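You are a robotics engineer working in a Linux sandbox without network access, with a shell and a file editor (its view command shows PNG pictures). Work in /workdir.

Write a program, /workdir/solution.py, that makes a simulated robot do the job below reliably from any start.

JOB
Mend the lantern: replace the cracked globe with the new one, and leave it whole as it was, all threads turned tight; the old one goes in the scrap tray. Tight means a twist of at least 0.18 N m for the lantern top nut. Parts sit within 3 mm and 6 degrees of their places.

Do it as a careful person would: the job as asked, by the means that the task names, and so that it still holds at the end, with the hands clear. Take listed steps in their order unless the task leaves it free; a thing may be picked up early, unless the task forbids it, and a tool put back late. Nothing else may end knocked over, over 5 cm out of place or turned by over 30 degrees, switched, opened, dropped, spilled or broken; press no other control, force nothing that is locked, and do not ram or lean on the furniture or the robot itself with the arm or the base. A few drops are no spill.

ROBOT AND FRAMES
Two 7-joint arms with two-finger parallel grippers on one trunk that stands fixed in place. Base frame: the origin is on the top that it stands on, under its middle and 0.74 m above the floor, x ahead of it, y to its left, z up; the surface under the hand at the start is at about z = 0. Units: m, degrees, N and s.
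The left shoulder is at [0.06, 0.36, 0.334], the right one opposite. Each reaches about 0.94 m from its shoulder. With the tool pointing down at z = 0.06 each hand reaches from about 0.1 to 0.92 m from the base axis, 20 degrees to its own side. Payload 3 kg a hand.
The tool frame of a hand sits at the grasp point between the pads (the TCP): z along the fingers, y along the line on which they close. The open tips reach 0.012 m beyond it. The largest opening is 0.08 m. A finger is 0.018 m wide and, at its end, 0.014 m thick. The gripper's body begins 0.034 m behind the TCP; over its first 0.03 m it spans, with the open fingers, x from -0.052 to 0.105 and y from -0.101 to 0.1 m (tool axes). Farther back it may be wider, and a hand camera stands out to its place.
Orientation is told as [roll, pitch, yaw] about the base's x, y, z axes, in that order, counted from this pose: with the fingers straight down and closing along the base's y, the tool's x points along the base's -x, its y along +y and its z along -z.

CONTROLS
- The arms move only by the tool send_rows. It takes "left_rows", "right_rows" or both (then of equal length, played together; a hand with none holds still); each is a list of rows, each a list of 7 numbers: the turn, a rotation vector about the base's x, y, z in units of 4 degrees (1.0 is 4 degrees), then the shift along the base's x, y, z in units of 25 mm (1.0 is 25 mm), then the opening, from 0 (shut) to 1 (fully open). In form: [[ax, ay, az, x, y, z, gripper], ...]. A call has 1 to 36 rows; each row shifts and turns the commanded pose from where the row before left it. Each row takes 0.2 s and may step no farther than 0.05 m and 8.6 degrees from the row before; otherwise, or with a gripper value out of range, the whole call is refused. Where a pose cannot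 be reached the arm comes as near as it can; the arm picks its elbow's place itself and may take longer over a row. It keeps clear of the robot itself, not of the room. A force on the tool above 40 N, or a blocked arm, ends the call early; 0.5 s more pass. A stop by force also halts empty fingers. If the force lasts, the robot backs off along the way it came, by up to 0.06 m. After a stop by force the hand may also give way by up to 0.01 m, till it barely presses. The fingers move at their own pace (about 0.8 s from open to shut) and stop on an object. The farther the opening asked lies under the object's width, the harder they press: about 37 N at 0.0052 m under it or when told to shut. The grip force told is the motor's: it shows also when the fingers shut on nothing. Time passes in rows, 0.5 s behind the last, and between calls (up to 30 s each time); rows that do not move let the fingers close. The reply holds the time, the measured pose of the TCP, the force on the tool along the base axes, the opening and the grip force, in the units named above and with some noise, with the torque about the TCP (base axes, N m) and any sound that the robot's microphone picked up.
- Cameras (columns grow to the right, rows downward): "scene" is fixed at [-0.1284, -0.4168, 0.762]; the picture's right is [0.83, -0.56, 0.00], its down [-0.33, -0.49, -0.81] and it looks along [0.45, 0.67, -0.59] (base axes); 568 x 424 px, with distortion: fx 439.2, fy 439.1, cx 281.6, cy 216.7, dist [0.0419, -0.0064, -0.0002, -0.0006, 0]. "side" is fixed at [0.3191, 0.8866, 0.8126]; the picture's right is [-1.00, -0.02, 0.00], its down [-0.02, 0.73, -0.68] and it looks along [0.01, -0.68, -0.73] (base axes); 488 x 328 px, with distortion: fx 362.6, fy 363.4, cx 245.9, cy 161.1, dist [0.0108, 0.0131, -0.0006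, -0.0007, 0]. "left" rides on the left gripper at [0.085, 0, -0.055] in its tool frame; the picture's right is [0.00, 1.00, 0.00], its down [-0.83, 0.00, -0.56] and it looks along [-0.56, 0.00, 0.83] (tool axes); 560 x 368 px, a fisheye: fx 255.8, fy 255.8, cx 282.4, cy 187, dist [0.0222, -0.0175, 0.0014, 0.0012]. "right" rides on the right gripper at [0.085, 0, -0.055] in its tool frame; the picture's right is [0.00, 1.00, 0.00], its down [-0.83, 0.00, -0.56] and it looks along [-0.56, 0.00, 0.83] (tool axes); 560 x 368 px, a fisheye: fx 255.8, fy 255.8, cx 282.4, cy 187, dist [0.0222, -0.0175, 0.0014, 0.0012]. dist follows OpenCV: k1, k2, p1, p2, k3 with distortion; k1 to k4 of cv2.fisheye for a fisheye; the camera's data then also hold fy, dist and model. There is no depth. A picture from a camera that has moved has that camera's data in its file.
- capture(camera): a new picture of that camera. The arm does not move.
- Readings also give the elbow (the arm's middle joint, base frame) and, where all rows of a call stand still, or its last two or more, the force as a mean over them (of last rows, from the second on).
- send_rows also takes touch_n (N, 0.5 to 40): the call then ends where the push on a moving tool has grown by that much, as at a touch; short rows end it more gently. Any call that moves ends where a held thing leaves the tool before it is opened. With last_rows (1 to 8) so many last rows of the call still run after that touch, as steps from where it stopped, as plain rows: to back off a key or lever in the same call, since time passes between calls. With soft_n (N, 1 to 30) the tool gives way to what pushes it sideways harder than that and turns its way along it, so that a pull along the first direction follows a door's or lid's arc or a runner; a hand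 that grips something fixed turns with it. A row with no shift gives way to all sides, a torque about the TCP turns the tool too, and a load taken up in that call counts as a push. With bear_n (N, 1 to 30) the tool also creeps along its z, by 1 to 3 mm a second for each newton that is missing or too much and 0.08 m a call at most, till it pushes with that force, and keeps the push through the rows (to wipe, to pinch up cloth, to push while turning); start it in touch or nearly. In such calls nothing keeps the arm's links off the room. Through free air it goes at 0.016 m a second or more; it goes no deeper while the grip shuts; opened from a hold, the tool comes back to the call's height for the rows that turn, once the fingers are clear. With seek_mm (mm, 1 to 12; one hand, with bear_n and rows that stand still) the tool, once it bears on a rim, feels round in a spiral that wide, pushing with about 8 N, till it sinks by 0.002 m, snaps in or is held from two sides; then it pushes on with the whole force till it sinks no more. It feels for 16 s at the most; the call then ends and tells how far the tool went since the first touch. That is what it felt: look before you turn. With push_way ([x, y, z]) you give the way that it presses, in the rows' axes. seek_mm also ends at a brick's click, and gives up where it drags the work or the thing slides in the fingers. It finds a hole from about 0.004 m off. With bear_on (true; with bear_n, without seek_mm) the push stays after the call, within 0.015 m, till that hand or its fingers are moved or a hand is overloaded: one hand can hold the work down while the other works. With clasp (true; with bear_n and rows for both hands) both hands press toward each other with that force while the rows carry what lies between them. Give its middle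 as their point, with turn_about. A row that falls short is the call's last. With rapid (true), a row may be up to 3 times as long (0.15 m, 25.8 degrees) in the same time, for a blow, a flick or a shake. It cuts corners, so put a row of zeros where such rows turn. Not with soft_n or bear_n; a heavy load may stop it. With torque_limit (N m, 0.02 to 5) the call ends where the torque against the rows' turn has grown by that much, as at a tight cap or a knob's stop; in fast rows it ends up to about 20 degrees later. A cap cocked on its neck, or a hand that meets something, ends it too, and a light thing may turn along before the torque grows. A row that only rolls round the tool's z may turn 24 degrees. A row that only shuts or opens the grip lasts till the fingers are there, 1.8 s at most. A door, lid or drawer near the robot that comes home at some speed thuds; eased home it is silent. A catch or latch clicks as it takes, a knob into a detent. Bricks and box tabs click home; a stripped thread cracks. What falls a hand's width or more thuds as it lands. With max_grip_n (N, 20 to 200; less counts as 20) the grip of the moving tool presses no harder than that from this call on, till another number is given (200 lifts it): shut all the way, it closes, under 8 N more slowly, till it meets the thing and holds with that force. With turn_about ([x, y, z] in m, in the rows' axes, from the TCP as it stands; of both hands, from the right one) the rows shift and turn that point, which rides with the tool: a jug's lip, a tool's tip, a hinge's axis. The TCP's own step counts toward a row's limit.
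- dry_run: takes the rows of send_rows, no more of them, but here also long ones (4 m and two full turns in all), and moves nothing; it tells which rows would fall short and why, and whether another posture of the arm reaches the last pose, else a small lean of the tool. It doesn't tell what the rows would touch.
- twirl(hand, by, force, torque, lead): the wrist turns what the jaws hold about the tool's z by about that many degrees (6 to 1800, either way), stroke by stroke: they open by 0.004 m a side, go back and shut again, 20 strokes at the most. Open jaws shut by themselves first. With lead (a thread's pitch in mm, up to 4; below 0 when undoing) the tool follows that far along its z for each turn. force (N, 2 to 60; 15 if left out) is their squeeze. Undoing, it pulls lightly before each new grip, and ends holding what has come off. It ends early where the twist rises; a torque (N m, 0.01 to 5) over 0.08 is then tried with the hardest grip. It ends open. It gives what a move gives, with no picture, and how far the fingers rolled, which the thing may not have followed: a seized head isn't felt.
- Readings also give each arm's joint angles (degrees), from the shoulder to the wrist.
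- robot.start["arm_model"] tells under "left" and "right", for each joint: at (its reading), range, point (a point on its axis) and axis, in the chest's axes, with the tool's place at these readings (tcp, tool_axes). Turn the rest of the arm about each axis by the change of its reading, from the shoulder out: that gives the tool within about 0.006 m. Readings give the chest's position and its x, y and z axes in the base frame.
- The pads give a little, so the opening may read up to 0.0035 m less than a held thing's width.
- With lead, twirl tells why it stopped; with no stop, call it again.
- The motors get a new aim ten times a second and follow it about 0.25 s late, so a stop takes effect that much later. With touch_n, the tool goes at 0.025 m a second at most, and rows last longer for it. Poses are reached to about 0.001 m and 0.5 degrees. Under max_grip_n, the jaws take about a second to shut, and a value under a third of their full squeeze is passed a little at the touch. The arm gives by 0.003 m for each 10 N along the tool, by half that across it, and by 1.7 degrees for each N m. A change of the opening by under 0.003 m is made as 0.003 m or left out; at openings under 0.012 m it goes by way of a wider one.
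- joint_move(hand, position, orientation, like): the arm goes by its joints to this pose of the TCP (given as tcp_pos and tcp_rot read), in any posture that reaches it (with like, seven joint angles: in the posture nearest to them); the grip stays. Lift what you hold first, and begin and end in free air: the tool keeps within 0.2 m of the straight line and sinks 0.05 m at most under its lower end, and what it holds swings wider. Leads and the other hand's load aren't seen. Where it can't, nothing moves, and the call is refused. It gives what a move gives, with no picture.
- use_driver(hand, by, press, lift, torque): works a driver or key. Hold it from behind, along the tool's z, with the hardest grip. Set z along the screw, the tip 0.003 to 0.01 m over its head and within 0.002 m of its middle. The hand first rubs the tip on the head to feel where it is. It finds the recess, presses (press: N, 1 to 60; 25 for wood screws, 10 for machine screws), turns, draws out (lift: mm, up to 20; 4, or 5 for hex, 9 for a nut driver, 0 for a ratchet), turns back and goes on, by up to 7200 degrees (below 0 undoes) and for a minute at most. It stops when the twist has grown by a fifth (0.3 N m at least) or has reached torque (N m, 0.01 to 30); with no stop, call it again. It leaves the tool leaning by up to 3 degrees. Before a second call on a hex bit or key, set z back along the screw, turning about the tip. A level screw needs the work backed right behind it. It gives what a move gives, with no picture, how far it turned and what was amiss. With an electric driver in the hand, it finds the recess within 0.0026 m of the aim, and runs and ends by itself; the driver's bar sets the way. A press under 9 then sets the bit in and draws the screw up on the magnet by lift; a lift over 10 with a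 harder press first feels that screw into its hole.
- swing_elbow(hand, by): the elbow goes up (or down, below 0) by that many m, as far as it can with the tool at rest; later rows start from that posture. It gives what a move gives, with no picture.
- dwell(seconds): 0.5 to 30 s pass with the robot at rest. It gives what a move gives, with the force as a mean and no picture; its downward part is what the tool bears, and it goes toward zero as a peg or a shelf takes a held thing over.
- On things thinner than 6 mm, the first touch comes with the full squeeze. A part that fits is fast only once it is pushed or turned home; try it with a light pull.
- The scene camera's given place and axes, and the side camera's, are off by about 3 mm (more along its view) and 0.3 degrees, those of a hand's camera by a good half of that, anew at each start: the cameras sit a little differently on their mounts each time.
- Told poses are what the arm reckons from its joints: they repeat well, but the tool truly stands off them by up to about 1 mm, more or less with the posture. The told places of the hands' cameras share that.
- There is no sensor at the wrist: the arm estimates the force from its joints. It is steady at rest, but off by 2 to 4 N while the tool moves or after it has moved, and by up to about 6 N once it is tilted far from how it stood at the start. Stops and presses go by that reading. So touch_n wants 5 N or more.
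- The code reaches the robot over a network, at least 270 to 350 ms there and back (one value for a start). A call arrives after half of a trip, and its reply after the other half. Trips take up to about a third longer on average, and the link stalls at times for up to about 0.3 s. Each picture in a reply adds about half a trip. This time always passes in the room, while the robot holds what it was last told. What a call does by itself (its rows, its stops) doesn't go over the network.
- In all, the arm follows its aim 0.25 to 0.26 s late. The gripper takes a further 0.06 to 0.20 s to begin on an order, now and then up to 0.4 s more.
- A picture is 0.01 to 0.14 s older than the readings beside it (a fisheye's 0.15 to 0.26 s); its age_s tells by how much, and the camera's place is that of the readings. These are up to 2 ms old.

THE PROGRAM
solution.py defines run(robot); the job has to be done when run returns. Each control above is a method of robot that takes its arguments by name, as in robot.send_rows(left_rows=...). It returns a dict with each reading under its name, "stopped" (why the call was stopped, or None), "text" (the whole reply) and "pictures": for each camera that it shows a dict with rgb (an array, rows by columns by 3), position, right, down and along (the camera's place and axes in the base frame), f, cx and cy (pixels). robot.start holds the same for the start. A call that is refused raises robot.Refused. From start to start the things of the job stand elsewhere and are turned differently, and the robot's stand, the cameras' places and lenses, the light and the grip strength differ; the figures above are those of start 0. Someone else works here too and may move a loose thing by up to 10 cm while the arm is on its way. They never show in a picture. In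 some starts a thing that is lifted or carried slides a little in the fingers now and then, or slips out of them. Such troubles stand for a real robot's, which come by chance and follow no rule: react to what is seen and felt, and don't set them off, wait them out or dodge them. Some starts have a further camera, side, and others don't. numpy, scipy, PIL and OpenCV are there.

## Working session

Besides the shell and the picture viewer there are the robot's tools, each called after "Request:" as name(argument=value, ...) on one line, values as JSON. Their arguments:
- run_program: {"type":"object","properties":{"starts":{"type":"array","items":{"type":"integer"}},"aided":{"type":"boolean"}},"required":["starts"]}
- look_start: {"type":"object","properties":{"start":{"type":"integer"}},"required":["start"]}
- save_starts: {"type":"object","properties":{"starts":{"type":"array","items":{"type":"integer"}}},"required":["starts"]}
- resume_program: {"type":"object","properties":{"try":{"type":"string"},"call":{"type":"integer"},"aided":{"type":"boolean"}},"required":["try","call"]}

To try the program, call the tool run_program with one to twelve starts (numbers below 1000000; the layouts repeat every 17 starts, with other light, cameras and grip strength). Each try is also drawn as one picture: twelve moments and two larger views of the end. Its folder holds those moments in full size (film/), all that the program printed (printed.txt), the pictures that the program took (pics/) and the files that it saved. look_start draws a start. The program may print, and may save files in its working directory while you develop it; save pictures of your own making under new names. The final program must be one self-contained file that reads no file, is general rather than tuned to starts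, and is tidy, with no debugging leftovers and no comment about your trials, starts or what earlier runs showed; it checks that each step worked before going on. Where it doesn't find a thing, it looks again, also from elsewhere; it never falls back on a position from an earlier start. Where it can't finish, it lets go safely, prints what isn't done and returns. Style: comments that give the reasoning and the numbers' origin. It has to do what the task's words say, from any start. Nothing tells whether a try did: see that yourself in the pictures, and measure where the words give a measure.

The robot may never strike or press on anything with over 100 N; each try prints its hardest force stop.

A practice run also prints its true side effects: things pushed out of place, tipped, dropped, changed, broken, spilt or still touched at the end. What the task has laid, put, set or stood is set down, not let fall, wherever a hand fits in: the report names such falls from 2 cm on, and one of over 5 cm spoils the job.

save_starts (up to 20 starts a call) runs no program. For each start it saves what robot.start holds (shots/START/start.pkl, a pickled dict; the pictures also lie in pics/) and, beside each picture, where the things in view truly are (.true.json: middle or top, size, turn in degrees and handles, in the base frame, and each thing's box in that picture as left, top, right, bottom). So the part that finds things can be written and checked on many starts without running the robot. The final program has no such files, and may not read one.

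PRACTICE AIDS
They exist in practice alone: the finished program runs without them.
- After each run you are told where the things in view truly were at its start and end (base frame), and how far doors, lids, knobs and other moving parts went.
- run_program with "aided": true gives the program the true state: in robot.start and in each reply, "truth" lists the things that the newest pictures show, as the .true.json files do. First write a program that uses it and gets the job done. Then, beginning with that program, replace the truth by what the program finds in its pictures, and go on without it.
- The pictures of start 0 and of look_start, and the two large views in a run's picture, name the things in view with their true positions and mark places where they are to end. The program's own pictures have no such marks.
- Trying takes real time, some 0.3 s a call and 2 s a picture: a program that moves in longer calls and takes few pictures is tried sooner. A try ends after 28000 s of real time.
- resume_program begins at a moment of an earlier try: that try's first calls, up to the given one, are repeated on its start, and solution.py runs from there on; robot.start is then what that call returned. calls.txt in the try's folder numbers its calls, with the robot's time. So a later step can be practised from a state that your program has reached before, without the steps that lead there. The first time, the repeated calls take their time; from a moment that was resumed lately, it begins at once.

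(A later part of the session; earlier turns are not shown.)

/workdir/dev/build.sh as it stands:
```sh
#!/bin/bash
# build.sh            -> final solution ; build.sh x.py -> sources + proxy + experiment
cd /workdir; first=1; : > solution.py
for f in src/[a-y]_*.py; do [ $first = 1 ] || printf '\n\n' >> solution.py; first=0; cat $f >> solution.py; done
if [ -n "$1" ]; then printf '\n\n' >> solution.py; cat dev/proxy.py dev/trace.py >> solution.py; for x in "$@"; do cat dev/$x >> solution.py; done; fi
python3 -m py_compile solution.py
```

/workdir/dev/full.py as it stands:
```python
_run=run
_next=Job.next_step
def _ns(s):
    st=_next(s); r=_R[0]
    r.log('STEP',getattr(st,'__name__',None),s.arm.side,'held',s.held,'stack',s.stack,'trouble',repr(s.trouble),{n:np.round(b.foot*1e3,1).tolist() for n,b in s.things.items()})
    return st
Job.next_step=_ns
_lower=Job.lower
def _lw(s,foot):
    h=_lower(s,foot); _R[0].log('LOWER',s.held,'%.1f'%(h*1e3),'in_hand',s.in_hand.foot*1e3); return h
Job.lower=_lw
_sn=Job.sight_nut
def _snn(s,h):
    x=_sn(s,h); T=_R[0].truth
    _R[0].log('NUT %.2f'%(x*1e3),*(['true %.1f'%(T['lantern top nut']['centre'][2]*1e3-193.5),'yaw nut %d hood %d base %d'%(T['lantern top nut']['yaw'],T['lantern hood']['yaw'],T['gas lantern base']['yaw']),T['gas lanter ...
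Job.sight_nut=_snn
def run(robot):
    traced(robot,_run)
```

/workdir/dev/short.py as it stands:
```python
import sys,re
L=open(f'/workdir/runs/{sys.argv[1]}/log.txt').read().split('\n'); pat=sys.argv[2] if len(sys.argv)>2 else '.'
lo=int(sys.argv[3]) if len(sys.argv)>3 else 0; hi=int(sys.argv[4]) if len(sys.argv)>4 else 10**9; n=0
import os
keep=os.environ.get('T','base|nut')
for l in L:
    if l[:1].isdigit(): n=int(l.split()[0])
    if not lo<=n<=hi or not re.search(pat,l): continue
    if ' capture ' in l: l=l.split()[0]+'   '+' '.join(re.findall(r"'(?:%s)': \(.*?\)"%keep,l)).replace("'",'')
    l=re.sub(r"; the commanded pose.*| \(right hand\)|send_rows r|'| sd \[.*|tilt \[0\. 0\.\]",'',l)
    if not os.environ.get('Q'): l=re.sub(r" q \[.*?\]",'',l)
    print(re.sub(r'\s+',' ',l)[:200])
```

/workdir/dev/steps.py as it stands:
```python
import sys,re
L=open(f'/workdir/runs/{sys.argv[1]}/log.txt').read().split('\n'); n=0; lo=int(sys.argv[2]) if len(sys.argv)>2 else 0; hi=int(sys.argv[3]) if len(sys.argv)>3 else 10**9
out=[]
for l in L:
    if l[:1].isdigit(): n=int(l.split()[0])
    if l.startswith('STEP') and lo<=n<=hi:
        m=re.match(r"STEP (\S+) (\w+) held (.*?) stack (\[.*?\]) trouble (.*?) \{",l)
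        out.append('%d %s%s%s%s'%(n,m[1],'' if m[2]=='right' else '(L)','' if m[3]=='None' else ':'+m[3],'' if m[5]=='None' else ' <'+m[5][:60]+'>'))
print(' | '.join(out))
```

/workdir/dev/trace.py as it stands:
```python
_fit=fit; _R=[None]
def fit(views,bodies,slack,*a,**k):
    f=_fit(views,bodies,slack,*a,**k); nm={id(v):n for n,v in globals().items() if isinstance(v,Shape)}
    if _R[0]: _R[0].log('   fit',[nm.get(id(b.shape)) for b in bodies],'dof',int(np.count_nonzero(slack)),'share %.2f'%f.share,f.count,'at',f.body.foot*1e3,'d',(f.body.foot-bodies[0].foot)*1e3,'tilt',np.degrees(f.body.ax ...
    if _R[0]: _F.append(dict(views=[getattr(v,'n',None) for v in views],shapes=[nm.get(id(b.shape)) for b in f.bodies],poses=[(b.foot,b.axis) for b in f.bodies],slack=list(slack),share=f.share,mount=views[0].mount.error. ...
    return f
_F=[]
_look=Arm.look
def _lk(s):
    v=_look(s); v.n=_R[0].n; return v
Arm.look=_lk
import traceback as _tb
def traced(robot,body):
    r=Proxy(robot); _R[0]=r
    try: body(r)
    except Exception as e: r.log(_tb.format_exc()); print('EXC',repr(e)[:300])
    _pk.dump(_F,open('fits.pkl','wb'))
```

```bash
cd /workdir && T='new' python3 dev/short.py 028_start46 'capture|fit|STEP' 500 600 | cut -c1-170 | awk '!/fit/ || /share 0.[5-9]/' | head -50
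```

```text
501 new: (448, -41, 28, -22, 90)
 fit [LYING_GLOBE] dof 4 share 0.83 144 at [434.88 -74.2 28.15] d [-0.99 0.48 1.24] tilt [21.03 53.3 ]
506 new: (447, -42, 28, -22, 90)
 fit [LYING_GLOBE] dof 3 share 0.68 154 at [459.68 -9.89 28.86] d [-1.06 -0.58 0.66] tilt [-21.4 -53.15]
STEP back_off right held None stack [] trouble Unfinished(the new globe slipped out of the fingers) {base: [194.7, 134.9, 0.5], tray: [272.5, -160.0, 0.0], nut: [375.2, 3
STEP search right held None stack [] trouble None {base: [194.7, 134.9, 0.5], tray: [272.5, -160.0, 0.0], nut: [375.2, 34.7, 0.3], hood: [355.0, 175.3, 1.3], ring: [276.4
516 new: (435, -39, 28, -18, 90)
523 new: (435, -39, 28, -18, 90)
530 new: (435, -39, 28, -18, 90)
535 new: (435, -39, 28, -18, 90)
539 new: (435, -39, 28, -18, 90)
546 new: (435, -39, 28, -18, 90)
553 new: (435, -39, 28, -18, 90)
558 new: (435, -39, 28, -18, 90)
 fit [LYING_GLOBE] dof 4 share 0.52 310 at [419.63 -72.28 28.19] d [-4.06 2.51 0.19] tilt [17.73 54.48]
 fit [LYING_GLOBE] dof 4 share 0.51 310 at [419.77 -72.33 28.18] d [-4.41 0.46 0.18] tilt [17.68 54.5 ]
 fit [LYING_GLOBE] dof 4 share 0.52 308 at [419.66 -72.29 28.18] d [-2.53 1.5 0.18] tilt [17.7 54.49]
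 fit [LYING_GLOBE] dof 4 share 0.51 309 at [419.86 -72.37 28.21] d [-9.48 2.94 0.21] tilt [17.79 54.46]
565 new: (435, -39, 28, -18, 90)
569 new: (435, -39, 28, -18, 90)
575 new: (435, -39, 28, -18, 90)
 fit [LYING_GLOBE] dof 4 share 0.58 565 at [424.17 -73.37 27.46] d [-2.97 0.42 -0.54] tilt [17.98 54.4 ]
 fit [LYING_GLOBE] dof 4 share 0.58 565 at [424.17 -73.37 27.46] d [-1.97 -0.58 -0.54] tilt [17.97 54.4 ]
 fit [LYING_GLOBE] dof 4 share 0.59 565 at [424.17 -73.37 27.45] d [-0.47 1.42 -0.55] tilt [17.97 54.4 ]
 fit [LYING_GLOBE] dof 4 share 0.50 568 at [420.07 -71.91 27.77] d [ 2.62 -1.1 -0.23] tilt [17.68 54.5 ]
STEP pick right held None stack [] trouble None {base: [194.7, 134.9, 0.5], tray: [272.5, -160.0, 0.0], nut: [375.2, 34.7, 0.3], hood: [355.0, 175.3, 1.3], ring: [276.4, 
579 new: (435, -39, 28, -18, 90)
583 new: (435, -39, 28, -18, 90)
589 new: (435, -39, 28, -18, 90)
595 new: (435, -39, 28, -18, 90)
 fit [LYING_GLOBE] dof 4 share 0.54 154 at [420.83 -72.75 27.53] d [-3.34 0.62 0.08] tilt [21.25 53.21]
 fit [LYING_GLOBE] dof 4 share 0.54 154 at [420.83 -72.78 27.45] d [ 1.66 0.58 -0. ] tilt [21.23 53.22]
 fit [LYING_GLOBE] dof 4 share 0.51 152 at [421.27 -73.25 26.8 ] d [-2.89 5.11 -0.66] tilt [21.2 53.23]
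STEP back_off right held None stack [] trouble Unfinished(the new globe is not where it was) {base: [194.7, 134.9, 0.5], tray: [272.5, -160.0, 0.0], nut: [375.2, 34.7, 0.
STEP search right held None stack [] trouble None {base: [194.7, 134.9, 0.5], tray: [272.5, -160.0, 0.0], nut: [375.2, 34.7, 0.3], hood: [355.0, 175.3, 1.3], ring: [276.4
```

```bash
cd /workdir && dev/build.sh full.py
```

```text
(no output)
```

Request:
run_program(starts=[52,59,61,56,66,67,63,68,69,70,76,78], aided=true)

```text
start 52: the program ran to its end; ended at 1090 s after 718 calls; force stops 0; side effects: none; picture: runs/029_start52/film.png
truly, at the start (base frame, m): gas lantern base middle [0.278, 0.078, 0.099], turned -42.0 degrees; new globe middle [0.123, 0.197, 0.035], turned -84.0 degrees; lantern hood middle [0.278, 0.078, 0.174], turned -42.0 degrees; lantern top nut middle [0.278, 0.078, 0.193], turned -42.0 degrees; cracked globe middle [0.278, 0.078, 0.112], turned -42.0 degrees; scrap tray top [0.27, -0.16, 0.004], turned -90.0 degrees; leaflet middle [0.607, 0.33, 0.133], turned -87.0 degrees; scrap tray middle [0.27, -0.16, 0.015], turned -90.0 degrees
truly, at the end (base frame, m): gas lantern base middle [0.281, 0.078, 0.099], turned -42.0 degrees; new globe middle [0.281, 0.078, 0.112], turned -105.0 degrees; lantern hood middle [0.28, 0.078, 0.174], turned -51.0 degrees; lantern top nut middle [0.281, 0.078, 0.193], turned -97.0 degrees; cracked globe middle [0.272, -0.164, 0.039], turned -61.0 degrees; scrap tray top [0.27, -0.16, 0.004], turned -90.0 degrees; scrap tray middle [0.27, -0.16, 0.015], turned -90.0 degrees
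Trying again: the hood is not where it was.
The nut is tight: it stood a twist of 0.39 and then of 0.32 N m.
Done: the lantern is whole with the new globe, and the old globe is in the tray.

start 59: the program ran to its end; ended at 1343 s after 893 calls; force stops 1, the hardest at 40 N; side effects: none; picture: runs/029_start59/film.png
truly, at the start (base frame, m): gas lantern base middle [0.269, 0.07, 0.099], turned -158.0 degrees; new globe middle [0.436, 0.154, 0.035], turned -110.0 degrees; lantern hood middle [0.269, 0.07, 0.174], turned -158.0 degrees; lantern top nut middle [0.269, 0.07, 0.193], turned -158.0 degrees; cracked globe middle [0.269, 0.07, 0.112], turned -158.0 degrees; scrap tray top [0.32, -0.21, 0.004], turned -90.0 degrees; leaflet middle [0.63, 0.301, 0.133], turned -101.0 degrees
truly, at the end (base frame, m): gas lantern base middle [0.282, 0.09, 0.099], turned -149.0 degrees; new globe middle [0.281, 0.09, 0.112], turned -114.0 degrees; lantern hood middle [0.281, 0.09, 0.174], turned -148.0 degrees; lantern top nut middle [0.282, 0.09, 0.193], turned -87.0 degrees; cracked globe middle [0.321, -0.209, 0.039], turned -168.0 degrees; scrap tray top [0.32, -0.21, 0.004], turned -90.0 degrees; scrap tray middle [0.32, -0.21, 0.015], turned -90.0 degrees
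Trying again: the hand was stopped: the force on the tool passed its limit at 40 N (the readings are from after the stop).
Trying again: the ring is not where it was.
The nut is tight: it stood a twist of 0.26 and then of 0.32 N m.
Done: the lantern is whole with the new globe, and the old globe is in the tray.

start 61: the program ran to its end; ended at 6092 s after 4457 calls; force stops 0; side effects: none; picture: runs/029_start61/film.png
truly, at the start (base frame, m): gas lantern base middle [0.31, 0.141, 0.099], turned -71.0 degrees; new globe middle [0.245, 0.342, 0.035], turned -81.0 degrees; lantern hood middle [0.31, 0.141, 0.174], turned -71.0 degrees; lantern top nut middle [0.31, 0.141, 0.193], turned -71.0 degrees; cracked globe middle [0.31, 0.141, 0.112], turned -71.0 degrees; scrap tray top [0.27, -0.06, 0.004], turned -90.0 degrees
truly, at the end (base frame, m): gas lantern base middle [0.334, 0.217, 0.099], turned -125.0 degrees; new globe middle [0.334, 0.217, 0.112], turned 100.0 degrees; lantern hood middle [0.334, 0.217, 0.174], turned 104.0 degrees; lantern top nut middle [0.334, 0.217, 0.193], turned -93.0 degrees; cracked globe middle [0.273, -0.064, 0.039], turned -137.0 degrees; scrap tray top [0.27, -0.06, 0.004], turned -90.0 degrees; leaflet middle [0.611, 0.326, 0.133], turned -90.0 degrees; scrap tray middle [0.27, -0.06, 0.015], turned -90.0 degrees
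Trying again: the new globe is not where it was.
Trying again: the hand was stopped: the held thing left the tool.
Trying again: the hand was stopped: the held thing left the tool.
Trying again: the base is not where it was.
Trying again: the hand was stopped: the held thing left the tool.
Trying again: the base is not where it was.
Trying again: the hand was stopped: the held thing left the tool.
Trying again: the base is not where it was.
Not done, as again and again the hand was stopped: the held thing left the tool: the nut is not tight.

start 56: the program ran to its end; ended at 1434 s after 899 calls; force stops 0; side effects: none; picture: runs/029_start56/film.png
truly, at the start (base frame, m): gas lantern base middle [0.548, 0.17, 0.099], turned 25.0 degrees; new globe middle [0.406, 0.009, 0.035], turned 64.0 degrees; vent ring middle [0.548, 0.17, 0.152], turned 25.0 degrees; lantern hood middle [0.548, 0.17, 0.174], turned 25.0 degrees; lantern top nut middle [0.548, 0.17, 0.193], turned 25.0 degrees; cracked globe middle [0.548, 0.17, 0.112], turned 25.0 degrees; scrap tray top [0.38, 0.31, 0.004], turned 90.0 degrees
truly, at the end (base frame, m): gas lantern base middle [0.55, 0.169, 0.099], turned 22.0 degrees; new globe middle [0.549, 0.17, 0.112], turned 82.0 degrees; vent ring middle [0.549, 0.17, 0.151], turned -173.0 degrees; lantern hood middle [0.55, 0.17, 0.174], turned 28.0 degrees; lantern top nut middle [0.55, 0.169, 0.193], turned -10.0 degrees; cracked globe middle [0.378, 0.296, 0.039], turned 55.0 degrees; scrap tray top [0.38, 0.31, 0.004], turned 90.0 degrees; scrap tray middle [0.38, 0.31, 0.015], turned 90.0 degrees
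Trying again: the right hand finds no clear way to [0.38 0.3  0.06].
Trying again: the ring is not where it was.
The nut is tight: it stood a twist of 0.29 and then of 0.30 N m.
Done: the lantern is whole with the new globe, and the old globe is in the tray.

start 66: the program ran to its end; ended at 1079 s after 697 calls; force stops 1, the hardest at 40 N; side effects: none; picture: runs/029_start66/film.png
truly, at the start (base frame, m): gas lantern base middle [0.268, 0.079, 0.099], turned -134.0 degrees; new globe middle [0.382, 0.15, 0.035], turned -93.0 degrees; lantern hood middle [0.268, 0.079, 0.174], turned -134.0 degrees; lantern top nut middle [0.268, 0.079, 0.193], turned -134.0 degrees; cracked globe middle [0.268, 0.079, 0.112], turned -134.0 degrees; scrap tray top [0.316, -0.192, 0.004], turned -92.0 degrees; leaflet middle [0.651, 0.211, 0.133], turned -98.0 degrees; scrap tray middle [0.316, -0.192, 0.015], turned -92.0 degrees
truly, at the end (base frame, m): gas lantern base middle [0.277, 0.081, 0.099], turned -136.0 degrees; new globe middle [0.277, 0.081, 0.112], turned -92.0 degrees; lantern hood middle [0.276, 0.081, 0.174], turned -139.0 degrees; lantern top nut middle [0.277, 0.081, 0.193], turned -129.0 degrees; cracked globe middle [0.317, -0.194, 0.039], turned -163.0 degrees; scrap tray top [0.316, -0.192, 0.004], turned -92.0 degrees; scrap tray middle [0.316, -0.192, 0.015], turned -92.0 degrees; leaflet middle [0.651, 0.211, 0.133], turned -98.0 degrees
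Trying again: the hand was stopped: the force on the tool passed its limit at 40 N (the readings are from after the stop).
The nut is tight: it stood a twist of 0.43 and then of 0.39 N m.
Done: the lantern is whole with the new globe, and the old globe is in the tray.

start 67: the program ran to its end; ended at 1125 s after 684 calls; force stops 0; side effects: none; picture: runs/029_start67/film.png
truly, at the start (base frame, m): gas lantern base middle [0.319, 0.116, 0.099], turned -140.0 degrees; new globe middle [0.41, 0.208, 0.035], turned -98.0 degrees; lantern hood middle [0.319, 0.116, 0.174], turned -140.0 degrees; lantern top nut middle [0.319, 0.116, 0.193], turned -140.0 degrees; cracked globe middle [0.319, 0.116, 0.112], turned -140.0 degrees; scrap tray top [0.32, -0.21, 0.004], turned -90.0 degrees; leaflet middle [0.666, 0.193, 0.133], turned -92.0 degrees
truly, at the end (base frame, m): gas lantern base middle [0.32, 0.134, 0.099], turned -151.0 degrees; new globe middle [0.319, 0.134, 0.112], turned -114.0 degrees; lantern hood middle [0.319, 0.135, 0.174], turned -146.0 degrees; lantern top nut middle [0.32, 0.134, 0.193], turned -148.0 degrees; cracked globe middle [0.315, -0.21, 0.039], turned 138.0 degrees; scrap tray top [0.32, -0.21, 0.004], turned -90.0 degrees; leaflet middle [0.666, 0.193, 0.133], turned -92.0 degrees
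The nut is tight: it stood a twist of 0.46 and then of 0.36 N m.
Done: the lantern is whole with the new globe, and the old globe is in the tray.

start 63: the program ran to its end; ended at 1276 s after 863 calls; force stops 0; side effects: none; picture: runs/029_start63/film.png
truly, at the start (base frame, m): gas lantern base middle [0.194, 0.135, 0.099], turned -149.0 degrees; new globe middle [0.486, 0.175, 0.028], turned -11.0 degrees; lantern hood middle [0.194, 0.135, 0.175], turned -149.0 degrees; lantern top nut middle [0.194, 0.135, 0.193], turned -149.0 degrees; cracked globe middle [0.194, 0.135, 0.112], turned -150.0 degrees; scrap tray top [0.27, -0.16, 0.004], turned -90.0 degrees; leaflet middle [0.605, 0.242, 0.133], turned -81.0 degrees
truly, at the end (base frame, m): gas lantern base middle [0.199, 0.136, 0.099], turned -152.0 degrees; new globe middle [0.199, 0.136, 0.112], turned -8.0 degrees; lantern hood middle [0.199, 0.136, 0.174], turned -92.0 degrees; lantern top nut middle [0.199, 0.136, 0.193], turned 169.0 degrees; cracked globe middle [0.271, -0.159, 0.039], turned -165.0 degrees; scrap tray top [0.27, -0.16, 0.004], turned -90.0 degrees; scrap tray middle [0.27, -0.16, 0.015], turned -90.0 degrees
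The nut is tight: it stood a twist of 0.34 and then of 0.43 N m.
Done: the lantern is whole with the new globe, and the old globe is in the tray.

start 68: the program ran to its end; ended at 1243 s after 798 calls; force stops 0; side effects: none; picture: runs/029_start68/film.png
truly, at the start (base frame, m): gas lantern base middle [0.329, 0.187, 0.099], turned -11.0 degrees; new globe middle [0.209, 0.178, 0.035], turned -62.0 degrees; lantern hood middle [0.329, 0.187, 0.174], turned -11.0 degrees; lantern top nut middle [0.329, 0.187, 0.193], turned -11.0 degrees; cracked globe middle [0.329, 0.187, 0.112], turned -11.0 degrees; scrap tray top [0.27, -0.06, 0.004], turned -90.0 degrees; leaflet middle [0.567, 0.426, 0.133], turned -78.0 degrees
truly, at the end (base frame, m): gas lantern base middle [0.335, 0.193, 0.099], turned -21.0 degrees; new globe middle [0.335, 0.194, 0.112], turned -99.0 degrees; lantern hood middle [0.335, 0.194, 0.174], turned -25.0 degrees; lantern top nut middle [0.335, 0.193, 0.193], turned -150.0 degrees; cracked globe middle [0.248, -0.042, 0.039], turned -18.0 degrees; scrap tray top [0.27, -0.06, 0.004], turned -90.0 degrees; leaflet middle [0.567, 0.426, 0.133], turned -78.0 degrees; scrap tray middle [0.27, -0.06, 0.015], turned -90.0 degrees
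The nut is tight: it stood a twist of 0.33 and then of 0.38 N m.
Trying again: the old globe is not where it was.
Done: the lantern is whole with the new globe, and the old globe is in the tray.

start 69: the program ran to its end; ended at 1140 s after 736 calls; force stops 0; side effects: none; picture: runs/029_start69/film.png
truly, at the start (base frame, m): gas lantern base middle [0.278, 0.079, 0.099], turned -42.0 degrees; new globe middle [0.123, 0.197, 0.035], turned -84.0 degrees; lantern hood middle [0.278, 0.079, 0.174], turned -42.0 degrees; lantern top nut middle [0.278, 0.079, 0.193], turned -42.0 degrees; cracked globe middle [0.278, 0.079, 0.112], turned -42.0 degrees; scrap tray top [0.27, -0.16, 0.004], turned -90.0 degrees; leaflet middle [0.607, 0.33, 0.133], turned -87.0 degrees
truly, at the end (base frame, m): gas lantern base middle [0.282, 0.093, 0.099], turned -45.0 degrees; new globe middle [0.282, 0.093, 0.112], turned -116.0 degrees; lantern hood middle [0.283, 0.094, 0.174], turned -43.0 degrees; lantern top nut middle [0.282, 0.093, 0.193], turned -16.0 degrees; cracked globe middle [0.27, -0.163, 0.039], turned -53.0 degrees; scrap tray top [0.27, -0.16, 0.004], turned -90.0 degrees; scrap tray middle [0.27, -0.16, 0.015], turned -90.0 degrees; leaflet middle [0.607, 0.33, 0.133], turned -87.0 degrees
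Trying again: the hand was stopped: the arm was blocked (forearm on something outside).
The nut is tight: it stood a twist of 0.36 and then of 0.44 N m.
Done: the lantern is whole with the new globe, and the old globe is in the tray.

start 70: the program ran to its end; ended at 1066 s after 702 calls; force stops 0; side effects: none; picture: runs/029_start70/film.png
truly, at the start (base frame, m): gas lantern base middle [0.207, 0.118, 0.099], turned -153.0 degrees; new globe middle [0.336, 0.104, 0.035], turned -125.0 degrees; vent ring middle [0.207, 0.118, 0.152], turned -153.0 degrees; lantern hood middle [0.207, 0.118, 0.174], turned -153.0 degrees; lantern top nut middle [0.207, 0.118, 0.193], turned -153.0 degrees; cracked globe middle [0.207, 0.118, 0.112], turned -153.0 degrees; scrap tray top [0.336, -0.091, 0.004], turned -63.0 degrees; leaflet middle [0.596, 0.244, 0.133], turned -94.0 degrees
truly, at the end (base frame, m): gas lantern base middle [0.207, 0.131, 0.099], turned -152.0 degrees; new globe middle [0.206, 0.131, 0.112], turned -149.0 degrees; lantern hood middle [0.207, 0.131, 0.174], turned -153.0 degrees; lantern top nut middle [0.207, 0.131, 0.193], turned 161.0 degrees; cracked globe middle [0.335, -0.091, 0.039], turned -157.0 degrees; scrap tray top [0.336, -0.091, 0.004], turned -63.0 degrees; scrap tray middle [0.336, -0.091, 0.015], turned -63.0 degrees
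Trying again: the hood is not where it was.
The nut is tight: it stood a twist of 0.30 and then of 0.32 N m.
Done: the lantern is whole with the new globe, and the old globe is in the tray.

start 76: the program ran to its end; ended at 1225 s after 770 calls; force stops 0; side effects: none; picture: runs/029_start76/film.png
truly, at the start (base frame, m): gas lantern base middle [0.269, 0.07, 0.099], turned -158.0 degrees; new globe middle [0.436, 0.154, 0.035], turned -110.0 degrees; vent ring middle [0.269, 0.07, 0.152], turned -158.0 degrees; lantern hood middle [0.269, 0.07, 0.174], turned -158.0 degrees; lantern top nut middle [0.269, 0.07, 0.193], turned -158.0 degrees; cracked globe middle [0.269, 0.07, 0.112], turned -158.0 degrees; scrap tray top [0.32, -0.21, 0.004], turned -90.0 degrees; leaflet middle [0.63, 0.301, 0.133], turned -101.0 degrees; leaflet middle [0.981, 0.0, 0.133], turned 90.0 degrees
truly, at the end (base frame, m): gas lantern base middle [0.279, 0.074, 0.099], turned -158.0 degrees; new globe middle [0.279, 0.074, 0.112], turned 84.0 degrees; vent ring middle [0.279, 0.074, 0.151], turned -157.0 degrees; lantern hood middle [0.279, 0.074, 0.174], turned -157.0 degrees; lantern top nut middle [0.279, 0.074, 0.193], turned -64.0 degrees; cracked globe middle [0.316, -0.211, 0.039], turned 173.0 degrees; scrap tray top [0.32, -0.21, 0.004], turned -90.0 degrees; scrap tray middle [0.32, -0.21, 0.015], turned -90.0 degrees
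Trying again: the new globe is not where it was.
The nut is tight: it stood a twist of 0.36 and then of 0.40 N m.
Done: the lantern is whole with the new globe, and the old globe is in the tray.

start 78: the program ran to its end; ended at 1142 s after 697 calls; force stops 0; side effects: none; picture: runs/029_start78/film.png
truly, at the start (base frame, m): gas lantern base middle [0.31, 0.141, 0.099], turned -71.0 degrees; new globe middle [0.245, 0.342, 0.035], turned -81.0 degrees; lantern hood middle [0.31, 0.141, 0.174], turned -71.0 degrees; lantern top nut middle [0.31, 0.141, 0.193], turned -71.0 degrees; cracked globe middle [0.31, 0.141, 0.112], turned -71.0 degrees; scrap tray top [0.27, -0.06, 0.004], turned -90.0 degrees; leaflet middle [0.611, 0.326, 0.133], turned -90.0 degrees; scrap tray middle [0.27, -0.06, 0.015], turned -90.0 degrees
truly, at the end (base frame, m): gas lantern base middle [0.308, 0.151, 0.099], turned -76.0 degrees; new globe middle [0.308, 0.152, 0.112], turned 138.0 degrees; lantern hood middle [0.308, 0.152, 0.174], turned 151.0 degrees; lantern top nut middle [0.308, 0.151, 0.193], turned -156.0 degrees; cracked globe middle [0.271, -0.063, 0.039], turned -136.0 degrees; scrap tray top [0.27, -0.06, 0.004], turned -90.0 degrees; scrap tray middle [0.27, -0.06, 0.015], turned -90.0 degrees; leaflet middle [0.611, 0.326, 0.133], turned -90.0 degrees
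The nut is tight: it stood a twist of 0.38 and then of 0.36 N m.
Done: the lantern is whole with the new globe, and the old globe is in the tray.
```

```bash
cd /workdir && for s in 61 69 68 59 66; do echo "== $s"; python3 dev/steps.py 029_start$s | cut -c1-1300; done; grep -n "blocked" runs/029_start69/log.txt | cut -c1-420
```

```text
== 61
0 survey(L) | 26 calibrate | 62 find_new_globe | 62 take_nut_off | 260 put_aside:nut | 272 pick | 284 put_aside:hood | 297 pick | 309 put_aside:ring | 320 pick | 333 scrap:old globe | 345 pick | 374 put_aside:new globe | 388 pick | 397 back_off <Unfinished('the new globe is not where it was')> | 400 search | 419 pick | 430 seat:new globe | 442 pick | 453 seat:ring | 466 pick | 477 seat:hood | 488 pick | 499 seat:nut | 510 tighten | 1499 back_off <Unfinished('the hand was stopped: the held thing left the to> | 1502 tighten | 3031 back_off <Unfinished('the hand was stopped: the held thing left the to> | 3034 tighten | 3041 back_off <Unfinished('the base is not where it was')> | 3044 search | 3063 tighten | 3110 back_off <Unfinished('the hand was stopped: the held thing left the to> | 3113 tighten | 3120 back_off <Unfinished('the base is not where it was')> | 3123 search | 3142 tighten | 3220 back_off <Unfinished('the hand was stopped: the held thing left the to> | 3223 tighten | 3231 back_off <Unfinished('the base is not where it was')> | 3234 search | 3258 tighten
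== 69
0 survey(L) | 25 calibrate | 61 find_new_globe | 61 take_nut_off | 270 put_aside:nut | 281 pick | 302 put_aside:hood | 313 pick | 324 put_aside:ring | 335 pick | 348 scrap:old globe | 359 pick | 371 seat:new globe | 384 pick | 392 back_off <Unfinished('the hand was stopped: the arm was blocked (forea> | 395 pick | 407 seat:ring | 419 pick | 430 seat:hood | 441 pick | 452 seat:nut | 463 tighten | 722 inspect | 736 None
== 68
0 survey(L) | 26 calibrate | 65 find_new_globe | 65 take_nut_off | 258 put_aside:nut | 269 pick | 280 put_aside:hood | 291 pick | 302 put_aside:ring | 313 pick | 326 scrap:old globe | 337 pick | 357 put_aside:new globe | 369 pick | 380 seat:new globe | 392 pick | 403 seat:ring | 418 pick | 429 seat:hood | 444 pick | 455 seat:nut | 466 tighten | 746 inspect | 754 back_off <Unfinished('the old globe is not where it was')> | 757 search | 784 inspect | 798 None
== 59
0 survey(L) | 26 calibrate | 65 find_new_globe | 65 take_nut_off | 86 back_off <Unfinished('the hand was stopped: the force on the tool pass> | 89 take_nut_off | 284 put_aside:nut | 295 pick | 316 put_aside:hood | 327 pick | 338 put_aside:ring | 349 pick | 362 scrap:old globe | 373 pick | 407 put_aside:new globe | 419 pick | 449 put_aside:new globe | 461 pick | 474 seat:new globe | 486 pick | 492 back_off <Unfinished('the ring is not where it was')> | 495 search | 518 pick | 529 seat:ring | 541 pick | 552 seat:hood | 563 pick | 574 seat:nut | 585 tighten | 878 inspect | 893 None
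== 66
0 survey(L) | 24 calibrate | 60 find_new_globe | 60 take_nut_off | 97 back_off <Unfinished('the hand was stopped: the force on the tool pass> | 100 take_nut_off | 270 put_aside:nut | 281 pick | 299 put_aside:hood | 310 pick | 321 put_aside:ring | 332 pick | 343 scrap:old globe | 354 pick | 366 seat:new globe | 378 pick | 389 seat:ring | 401 pick | 412 seat:hood | 423 pick | 434 seat:nut | 445 tighten | 682 inspect | 697 None
487:392 t636.7 send_rows r 11 {'touch_n': 8} [0.4284, 0.1024, 0.031] [0.4, 0.1, -38.6] F [-0.5, -0.6, -2.4] Mz -0.03 w 0.07 0.0 q [40, 37, 10, 116, -13, 28, 99] the right forearm leant on something, up to 18 N | stopped in row 11 (right hand): the arm was blocked (forearm on something outside); the commanded pose is now the measured one
488:STEP back_off right held None stack ['new globe'] trouble Unfinished('the hand was stopped: the arm was blocked (forearm on something outside)') {'base': [286.3, 82.5, 0.1], 'tray': [271.3, -162.5, 0.0], 'nut': [468.0, -17.1, 0.2], 'hood': [507.3, -156.6, -0.5], 'ring': [426.9, 101.5, 0.0], 'old globe': [270.9, -162.8, 4.0], 'new globe': [286.3, 82.5, 77.1]}
```

```bash
cd /workdir && grep -E '^NUT' runs/029_start61/log.txt | cut -c1-100 | awk 'NR>8' | head -50
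```

```text
NUT 5.18 true 5.5 yaw nut -29 hood -67 base -69 [0.309, 0.142]
NUT 5.96 true 5.5 yaw nut -137 hood -67 base -69 [0.31, 0.142]
NUT 5.66 true 5.5 yaw nut 114 hood -67 base -69 [0.309, 0.142]
NUT 5.51 true 5.5 yaw nut 7 hood -67 base -69 [0.31, 0.143]
NUT 5.70 true 5.5 yaw nut 11 hood 163 base -69 [0.31, 0.142]
NUT 5.98 true 5.5 yaw nut 104 hood 163 base -69 [0.31, 0.143]
NUT 5.03 true 4.5 yaw nut -170 hood 163 base -69 [0.31, 0.143]
NUT 3.85 true 3.5 yaw nut -79 hood 163 base -69 [0.31, 0.143]
NUT 3.58 true 2.5 yaw nut 10 hood 162 base -69 [0.309, 0.143]
NUT 2.67 true 2.5 yaw nut 100 hood 162 base -69 [0.309, 0.143]
NUT 2.22 true 1.5 yaw nut -170 hood 162 base -69 [0.309, 0.143]
NUT 1.21 true 0.5 yaw nut -63 hood 162 base -69 [0.309, 0.143]
NUT 0.15 true 0.5 yaw nut 32 hood 162 base -69 [0.309, 0.144]
NUT -0.07 true -0.5 yaw nut -16 hood 150 base -81 [0.304, 0.145]
NUT -0.13 true -0.5 yaw nut -28 hood 138 base -93 [0.305, 0.145]
NUT 0.12 true -0.5 yaw nut -32 hood 134 base -97 [0.303, 0.144]
NUT 0.07 true -0.5 yaw nut -34 hood 133 base -98 [0.303, 0.145]
NUT -0.19 true -0.5 yaw nut -55 hood 114 base -117 [0.308, 0.145]
NUT -0.34 true -0.5 yaw nut -106 hood 63 base -168 [0.32, 0.145]
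NUT -0.47 true -0.5 yaw nut -108 hood 62 base -168 [0.32, 0.145]
NUT -0.41 true -0.5 yaw nut -113 hood 59 base -172 [0.32, 0.145]
NUT -0.32 true -0.5 yaw nut -124 hood 49 base 179 [0.321, 0.146]
NUT -0.26 true -0.5 yaw nut -142 hood 32 base 162 [0.323, 0.148]
NUT -0.32 true -0.5 yaw nut -148 hood 27 base 156 [0.322, 0.15]
NUT -0.36 true -0.5 yaw nut -159 hood 18 base 147 [0.32, 0.15]
NUT -0.21 true -0.5 yaw nut 169 hood -12 base 118 [0.329, 0.149]
NUT -0.22 true -0.5 yaw nut 149 hood -30 base 100 [0.325, 0.159]
NUT -0.06 true -0.5 yaw nut 144 hood -33 base 97 [0.324, 0.16]
NUT -0.20 true -0.5 yaw nut 140 hood -35 base 95 [0.323, 0.16]
NUT -0.11 true -0.5 yaw nut 130 hood -43 base 86 [0.321, 0.161]
NUT -0.09 true -0.5 yaw nut 118 hood -55 base 75 [0.321, 0.162]
NUT -0.10 true -0.5 yaw nut 99 hood -73 base 57 [0.327, 0.161]
NUT 0.14 true -0.5 yaw nut 88 hood -84 base 46 [0.325, 0.161]
NUT 0.22 true -0.5 yaw nut 84 hood -87 base 43 [0.324, 0.161]
NUT 0.08 true -0.5 yaw nut 57 hood -113 base 17 [0.323, 0.178]
NUT 0.16 true -0.5 yaw nut 24 hood -145 base -15 [0.325, 0.199]
NUT 0.10 true -0.5 yaw nut -7 hood -176 base -46 [0.337, 0.208]
NUT 0.02 true -0.5 yaw nut -20 hood 172 base -58 [0.335, 0.208]
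NUT 0.07 true -0.5 yaw nut -24 hood 169 base -61 [0.334, 0.207]
NUT 0.15 true -0.5 yaw nut -34 hood 159 base -71 [0.331, 0.206]
NUT 0.11 true -0.5 yaw nut -38 hood 156 base -74 [0.331, 0.207]
NUT 0.07 true -0.5 yaw nut -43 hood 152 base -78 [0.329, 0.206]
NUT 0.03 true -0.5 yaw nut -48 hood 147 base -83 [0.326, 0.206]
NUT 0.07 true -0.5 yaw nut -54 hood 142 base -88 [0.323, 0.207]
NUT 0.03 true -0.5 yaw nut -57 hood 139 base -91 [0.323, 0.206]
NUT 0.04 true -0.5 yaw nut -61 hood 135 base -94 [0.322, 0.207]
```

```bash
cd /workdir && awk '/^NUT 1.21/{f=1} f{print}' runs/029_start61/log.txt | head -260 > /tmp/x.txt; python3 - <<'EOF'
import re
out=[]
for l in open('/tmp/x.txt'):
    if l.startswith('NUT'): out.append('\n'+l.strip()+'\n'); continue
    m=re.match(r"(\d+) t\S+ send_rows r (\d+) (\{.*?\})? ?\[(.*?)\] \[(.*?)\] F \[(.*?)\] Mz (\S+) w (\S+) (\S+)",l)
    if m:
        z=float(m[4].split(',')[2])*1e3; yaw=float(m[5].split(',')[2]); fz=float(m[6].split(',')[2])
        if z<215: out.append('%s:z%.1f y%d F%d M%s w%.1f g%d|'%(m[1],z,yaw,fz,m[7],float(m[8])*1e3,float(m[9])))
print(' '.join(out)[:7000])
EOF
```

```text
NUT 1.21 true 0.5 yaw nut -63 hood 162 base -69 [0.309, 0.143]
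 630:z206.5 y-116 F0 M0.02 w42.5 g0| 631:z206.3 y-116 F0 M0.04 w25.2 g29| 632:z205.9 y-116 F14 M-0.03 w25.2 g30| 633:z205.4 y-123 F14 M0.03 w25.2 g29| 634:z205.3 y-129 F15 M-0.06 w25.2 g29| 635:z205.0 y-137 F16 M-0.07 w25.2 g30| 636:z204.8 y-144 F13 M0.11 w25.2 g29| 637:z204.5 y-150 F15 M0.02 w25.2 g30| 638:z204.4 y-158 F15 M0.0 w25.2 g29| 639:z204.1 y-165 F14 M0.02 w25.2 g30| 640:z203.9 y-172 F12 M0.11 w25.2 g29| 641:z203.6 y-179 F13 M0.12 w25.2 g29| 642:z203.7 y-179 F-1 M0.11 w25.2 g30| 643:z203.5 y-179 F-1 M0.06 w32.0 g0| 644:z203.4 y-179 F-1 M0.06 w32.0 g0| 645:z206.7 y-179 F-2 M-0.01 w32.0 g0| 646:z206.6 y-179 F-1 M-0.04 w24.8 g29| 647:z206.7 y-179 F15 M-0.02 w24.8 g29| 648:z206.6 y174 F15 M-0.11 w24.8 g29| 649:z206.6 y167 F16 M-0.09 w24.8 g29| 650:z206.6 y159 F14 M0.02 w24.8 g30| 651:z206.7 y152 F15 M-0.01 w24.8 g29| 652:z206.6 y145 F16 M0.0 w24.8 g30| 653:z206.6 y138 F15 M-0.04 w24.8 g29| 654:z206.6 y131 F16 M0.04 w24.8 g29| 655:z206.6 y125 F15 M-0.12 w24.8 g29| 656:z206.5 y117 F15 M-0.09 w24.8 g29| 657:z206.4 y111 F14 M0.01 w24.8 g29| 658:z206.4 y103 F15 M-0.03 w24.8 g29| 659:z206.4 y97 F15 M-0.03 w24.8 g29| 660:z206.4 y89 F16 M-0.1 w24.8 g29| 661:z206.2 y82 F16 M0.01 w24.8 g29| 662:z206.2 y75 F15 M0.0 w24.8 g30| 663:z206.2 y69 F14 M-0.02 w24.8 g29| 664:z206.2 y61 F15 M-0.05 w24.8 g29| 665:z206.1 y54 F15 M0.0 w24.8 g29| 666:z206.2 y47 F16 M0.0 w24.8 g30| 667:z206.2 y40 F15 M0.01 w24.8 g29| 668:z206.2 y34 F15 M0.16 w24.8 g29| 669:z206.2 y26 F15 M0.1 w24.8 g29| 670:z206.2 y19 F15 M0.01 w24.8 g29| 671:z206.1 y13 F17 M-0.03 w24.8 g29| 672:z206.1 y5 F16 M0.1 w24.8 g29| 673:z206.1 y-1 F16 M-0.01 w24.8 g29| 674:z206.1 y-8 F17 M0.03 w24.8 g29| 675:z206.0 y-15 F17 M-0.03 w24.8 g29| 676:z206.0 y-22 F17 M-0.06 w24.8 g29| 677:z206.4 y-22 F0 M-0.18 w24.8 g29| 678:z206.0 y-22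 F0 M-0.1 w41.8 g0| 
NUT 0.15 true 0.5 yaw nut 32 hood 162 base -69 [0.309, 0.144]
 687:z205.0 y-116 F0 M0.14 w41.8 g0| 688:z205.1 y-116 F0 M0.16 w24.5 g30| 689:z204.3 y-116 F15 M0.14 w24.5 g28| 690:z203.9 y-123 F16 M0.11 w24.5 g29| 691:z203.3 y-130 F16 M0.13 w24.5 g29| 692:z203.0 y-136 F17 M0.11 w24.5 g29| 693:z202.4 y-143 F15 M0.21 w24.5 g29| 694:z202.4 y-144 F0 M0.03 w24.5 g29| 695:z202.3 y-144 F0 M-0.03 w32.4 g0| 696:z202.3 y-144 F0 M-0.02 w32.4 g0| 697:z204.9 y-144 F0 M0.04 w32.4 g0| 698:z204.9 y-144 F0 M0.07 w24.5 g29| 699:z203.9 y-143 F13 M0.18 w24.5 g30| 700:z202.7 y-150 F12 M0.24 w24.8 g30| 701:z202.7 y-151 F0 M0.1 w24.8 g30| 702:z202.6 y-151 F0 M0.01 w31.7 g0| 703:z203.3 y-151 F0 M-0.01 w31.7 g0| 704:z205.4 y-151 F-1 M-0.09 w31.7 g0| 705:z205.1 y-151 F-1 M-0.05 w24.8 g29| 706:z204.2 y-150 F13 M0.17 w24.8 g29| 707:z202.6 y-157 F10 M0.2 w25.2 g31| 708:z202.6 y-158 F-1 M0.07 w25.2 g30| 709:z202.7 y-158 F-1 M0.06 w32.0 g0| 710:z202.7 y-158 F-1 M0.05 w32.0 g0| 711:z205.5 y-158 F-1 M-0.01 w32.0 g0| 712:z205.4 y-158 F-1 M0.0 w25.2 g29| 713:z205.3 y-158 F13 M0.01 w25.2 g29| 714:z203.0 y-165 F11 M0.16 w25.2 g30| 715:z201.5 y-172 F11 M0.01 w24.8 g29| 716:z201.6 y-172 F0 M0.0 w24.8 g28| 717:z201.5 y-172 F0 M0.08 w32.0 g0| 718:z201.5 y-172 F-1 M-0.02 w32.0 g0| 719:z205.3 y-172 F-1 M-0.17 w32.0 g0| 720:z205.2 y-172 F-1 M-0.04 w24.8 g29| 721:z204.6 y-172 F14 M-0.26 w24.8 g29| 722:z202.7 y-179 F12 M0.03 w24.5 g27| 723:z202.8 y-179 F0 M0.0 w24.5 g27| 724:z202.8 y-179 F0 M0.0 w32.4 g0| 725:z202.8 y-179 F0 M0.0 w32.4 g0| 726:z205.1 y-179 F0 M-0.12 w32.4 g0| 727:z205.1 y-179 F0 M-0.13 w24.5 g28| 728:z204.5 y-179 F15 M-0.11 w24.5 g28| 729:z202.8 y174 F11 M0.41 w24.5 g30| 730:z201.2 y167 F12 M0.19 w25.2 g31| 731:z201.2 y167 F0 M0.0 w25.2 g32| 732:z201.3 y166 F0 M-0.02 w32.0 g0| 733:z201.2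 y166 F0 M-0.03 w32.0 g0| 734:z205.0 y166 F0 M-0.03 w32.0 g0| 735:z204.9 y166 F0 M-0.03 w25.2 g29| 736:z204.2 y166 F15 M0.03 w25.2 g30| 737:z202.2 y159 F13 M0.02 w25.2 g30| 738:z202.2 y159 F0 M-0.01 w25.2 g30| 739:z202.2 y159 F0 M-0.05 w32.0 g0| 740:z202.2 y159 F0 M-0.05 w32.0 g0| 741:z205.2 y159 F-1 M-0.02 w32.0 g0| 742:z205.1 y159 F-1 M-0.04 w25.2 g29| 743:z204.5 y159 F15 M-0.05 w25.2 g30| 744:z202.6 y152 F11 M-0.02 w24.8 g28| 745:z202.7 y152 F0 M-0.03 w24.8 g28| 746:z202.6 y152 F-1 M0.07 w32.0 g0| 747:z202.6 y152 F-1 M0.07 w32.0 g0| 748:z205.5 y152 F-1 M0.06 w32.0 g0| 749:z205.4 y152 F-1 M0.1 w24.8 g29| 750:z205.3 y152 F13 M0.04 w24.8 g29| 751:z202.9 y145 F10 M0.01 w24.5 g27| 752:z201.5 y139 F14 M0.28 w24.5 g28| 753:z201.4 y138 F0 M0.15 w24.5 g27| 754:z201.6 y138 F0 M-0.03 w32.4 g0| 755:z201.5 y138 F0 M-0.04 w32.4 g0| 756:z205.1 y138 F0 M-0.01 w32.4 g0| 757:z205.1 y139 F0 M0.04 w24.5 g29| 758:z204.5 y139 F16 M0.18 w24.5 g29| 759:z202.7 y132 F12 M0.18 w24.8 g31| 760:z202.8 y131 F0 M-0.02 w24.8 g31| 761:z202.8 y131 F0 M-0.13 w32.0 g0| 762:z202.7 y131 F0 M-0.11 w32.0 g0| 763:z205.6 y131 F0 M-0.1 w32.0 g0| 764:z205.8 y131 F0 M-0.02 w24.8 g29| 765:z205.5 y131 F14 M0.05 w24.8 g29| 766:z203.6 y125 F12 M0.21 w25.2 g30| 767:z201.9 y117 F13 M0.08 w25.2 g31| 768:z201.9 y117 F0 M0.08 w25.2 g30| 769:z201.7 y117 F0 M-0.01 w32.0 g0| 770:z201.8 y117 F0 M0.0 w32.0 g0| 771:z205.5 y117 F-1 M-0.01 w32.0 g0| 772:z205.3 y117 F-2 M-0.02 w25.2 g30| 773:z204.5 y117 F14 M-0.06 w25.2 g30| 774:z202.1 y110 F10 M0.03 w24.8 g27| 775:z202.1 y110 F-1 M0.01 w24.5 g27| 776:z202.3 y110 F-1 M0.1 w31.7 g0| 777:z202.3 y110 F-1 M0.1 w31.7 g0| 778:z205.0 y110 F-1 M0.03 w31.7 g0| 779:z204.9 y110 F-1 M0.04 w24.5 g28| 780:z204.4 y110 F13 M-0.13 w24.5 g28| 781:z202.1 y104 F13 M0.36 w24.5 g27| 782:z202.2 y103 F0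 M0.16 w24.5 g27| 783:z202.2 y103 F0 M0.04 w32.4 g0| 784:z202.1 y103 F0 M0.05 w32.4 g0| 785:z205.3 y103 F0 M0.06 w32.4 g0| 786:z205.3 y103 F-1 M0.04 w24.5 g29| 787:z204.7 y103 F13 M0.12 w24.5 g29| 788:z203.4 y97 F12 M0.35 w24.8 g31| 789:z201.9 y90 F11 M0.14 w25.2 g33| 790:z202.2 y89 F0 M-0.04 w25.2 g33| 791:z202.1 y89 F0 M-0.02 w32.0 g0| 792:z202.1 y89 F0 M-0.02 w32.0 g0| 793:z205.0 y89 F-1 M-0.11 w32.0 g0| 794:z206.2 y89 F0 M-0.08 w24.8 g30| 795:z206.0 y89 F16 M-0.08 w24.8 g29| 796:z206.1 y83 F15 M0.03 w24.8 g30| 797:z206.1 y75 F15 M-0.02 w24.5 g28| 798:z205.9 y68 F15 M0.06 w24.1 g26| 799:z205.9 y62 F15 M0.37 w24.1 g27| 800:z205.9 y55 F15 M0.3 w24.8 g28| 801:z205.9 y48 F15 M0.15 w24.8 g29| 802:z205.9 y40 F15 M0.17 w24.8 g29| 803:z205.9 y33 F16 M-0.21 w24.5 g27| 804:z206.0 y26 F15 M0.15 w24.1 g26| 805:z206.1 y20 F15 M0.31 w24.5 g28| 806:z206.1 y13 F16 M0.26 w24.8 g29| 807:z206.1 y6 F18 M0.07 w24.8 g30| 808:z206.2 y-1 F18 M0.03 w24.5 g28| 809:z206.2 y-8 F18 M0.04 w24.1 g26| 810:z206.2 y-15 F20 M0.16 w24.1 g26| 811:z206.0 y-21 F17 M0.4 w24.5 g27| 812:z206.1 y-22 F0 M0.18 w24.5 g28| 813:z206.1 y-22 F0 M0.19 w42.5 g0| 
NUT -0.07 true -0.5 yaw nut -16 hood 150 base -81 [0.304, 0.145]
 823:z205.1 y-116 F0 M-0.04 w42.5 g0| 824:z205.3 y-116 F0 M-0.12 w24.8 g30| 825:z204.6 y-116 F14 M-0.21 w24.8 g29| 826:z202.8 y-123 F12 M0.22 w24.5 g28| 827:z201.4 y-129 F12 M0.4 w24.8 g30| 828:z201.4 y-130 F0 M0.09 w24.8 g30| 829:z201.2 y-130 F0 M-0.03 w31.7 g0| 830:z201.2 y-130 F0 M-0.03 w31.7 g0| 831:z205.1 y-130 F-1 M-0.2 w3
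```

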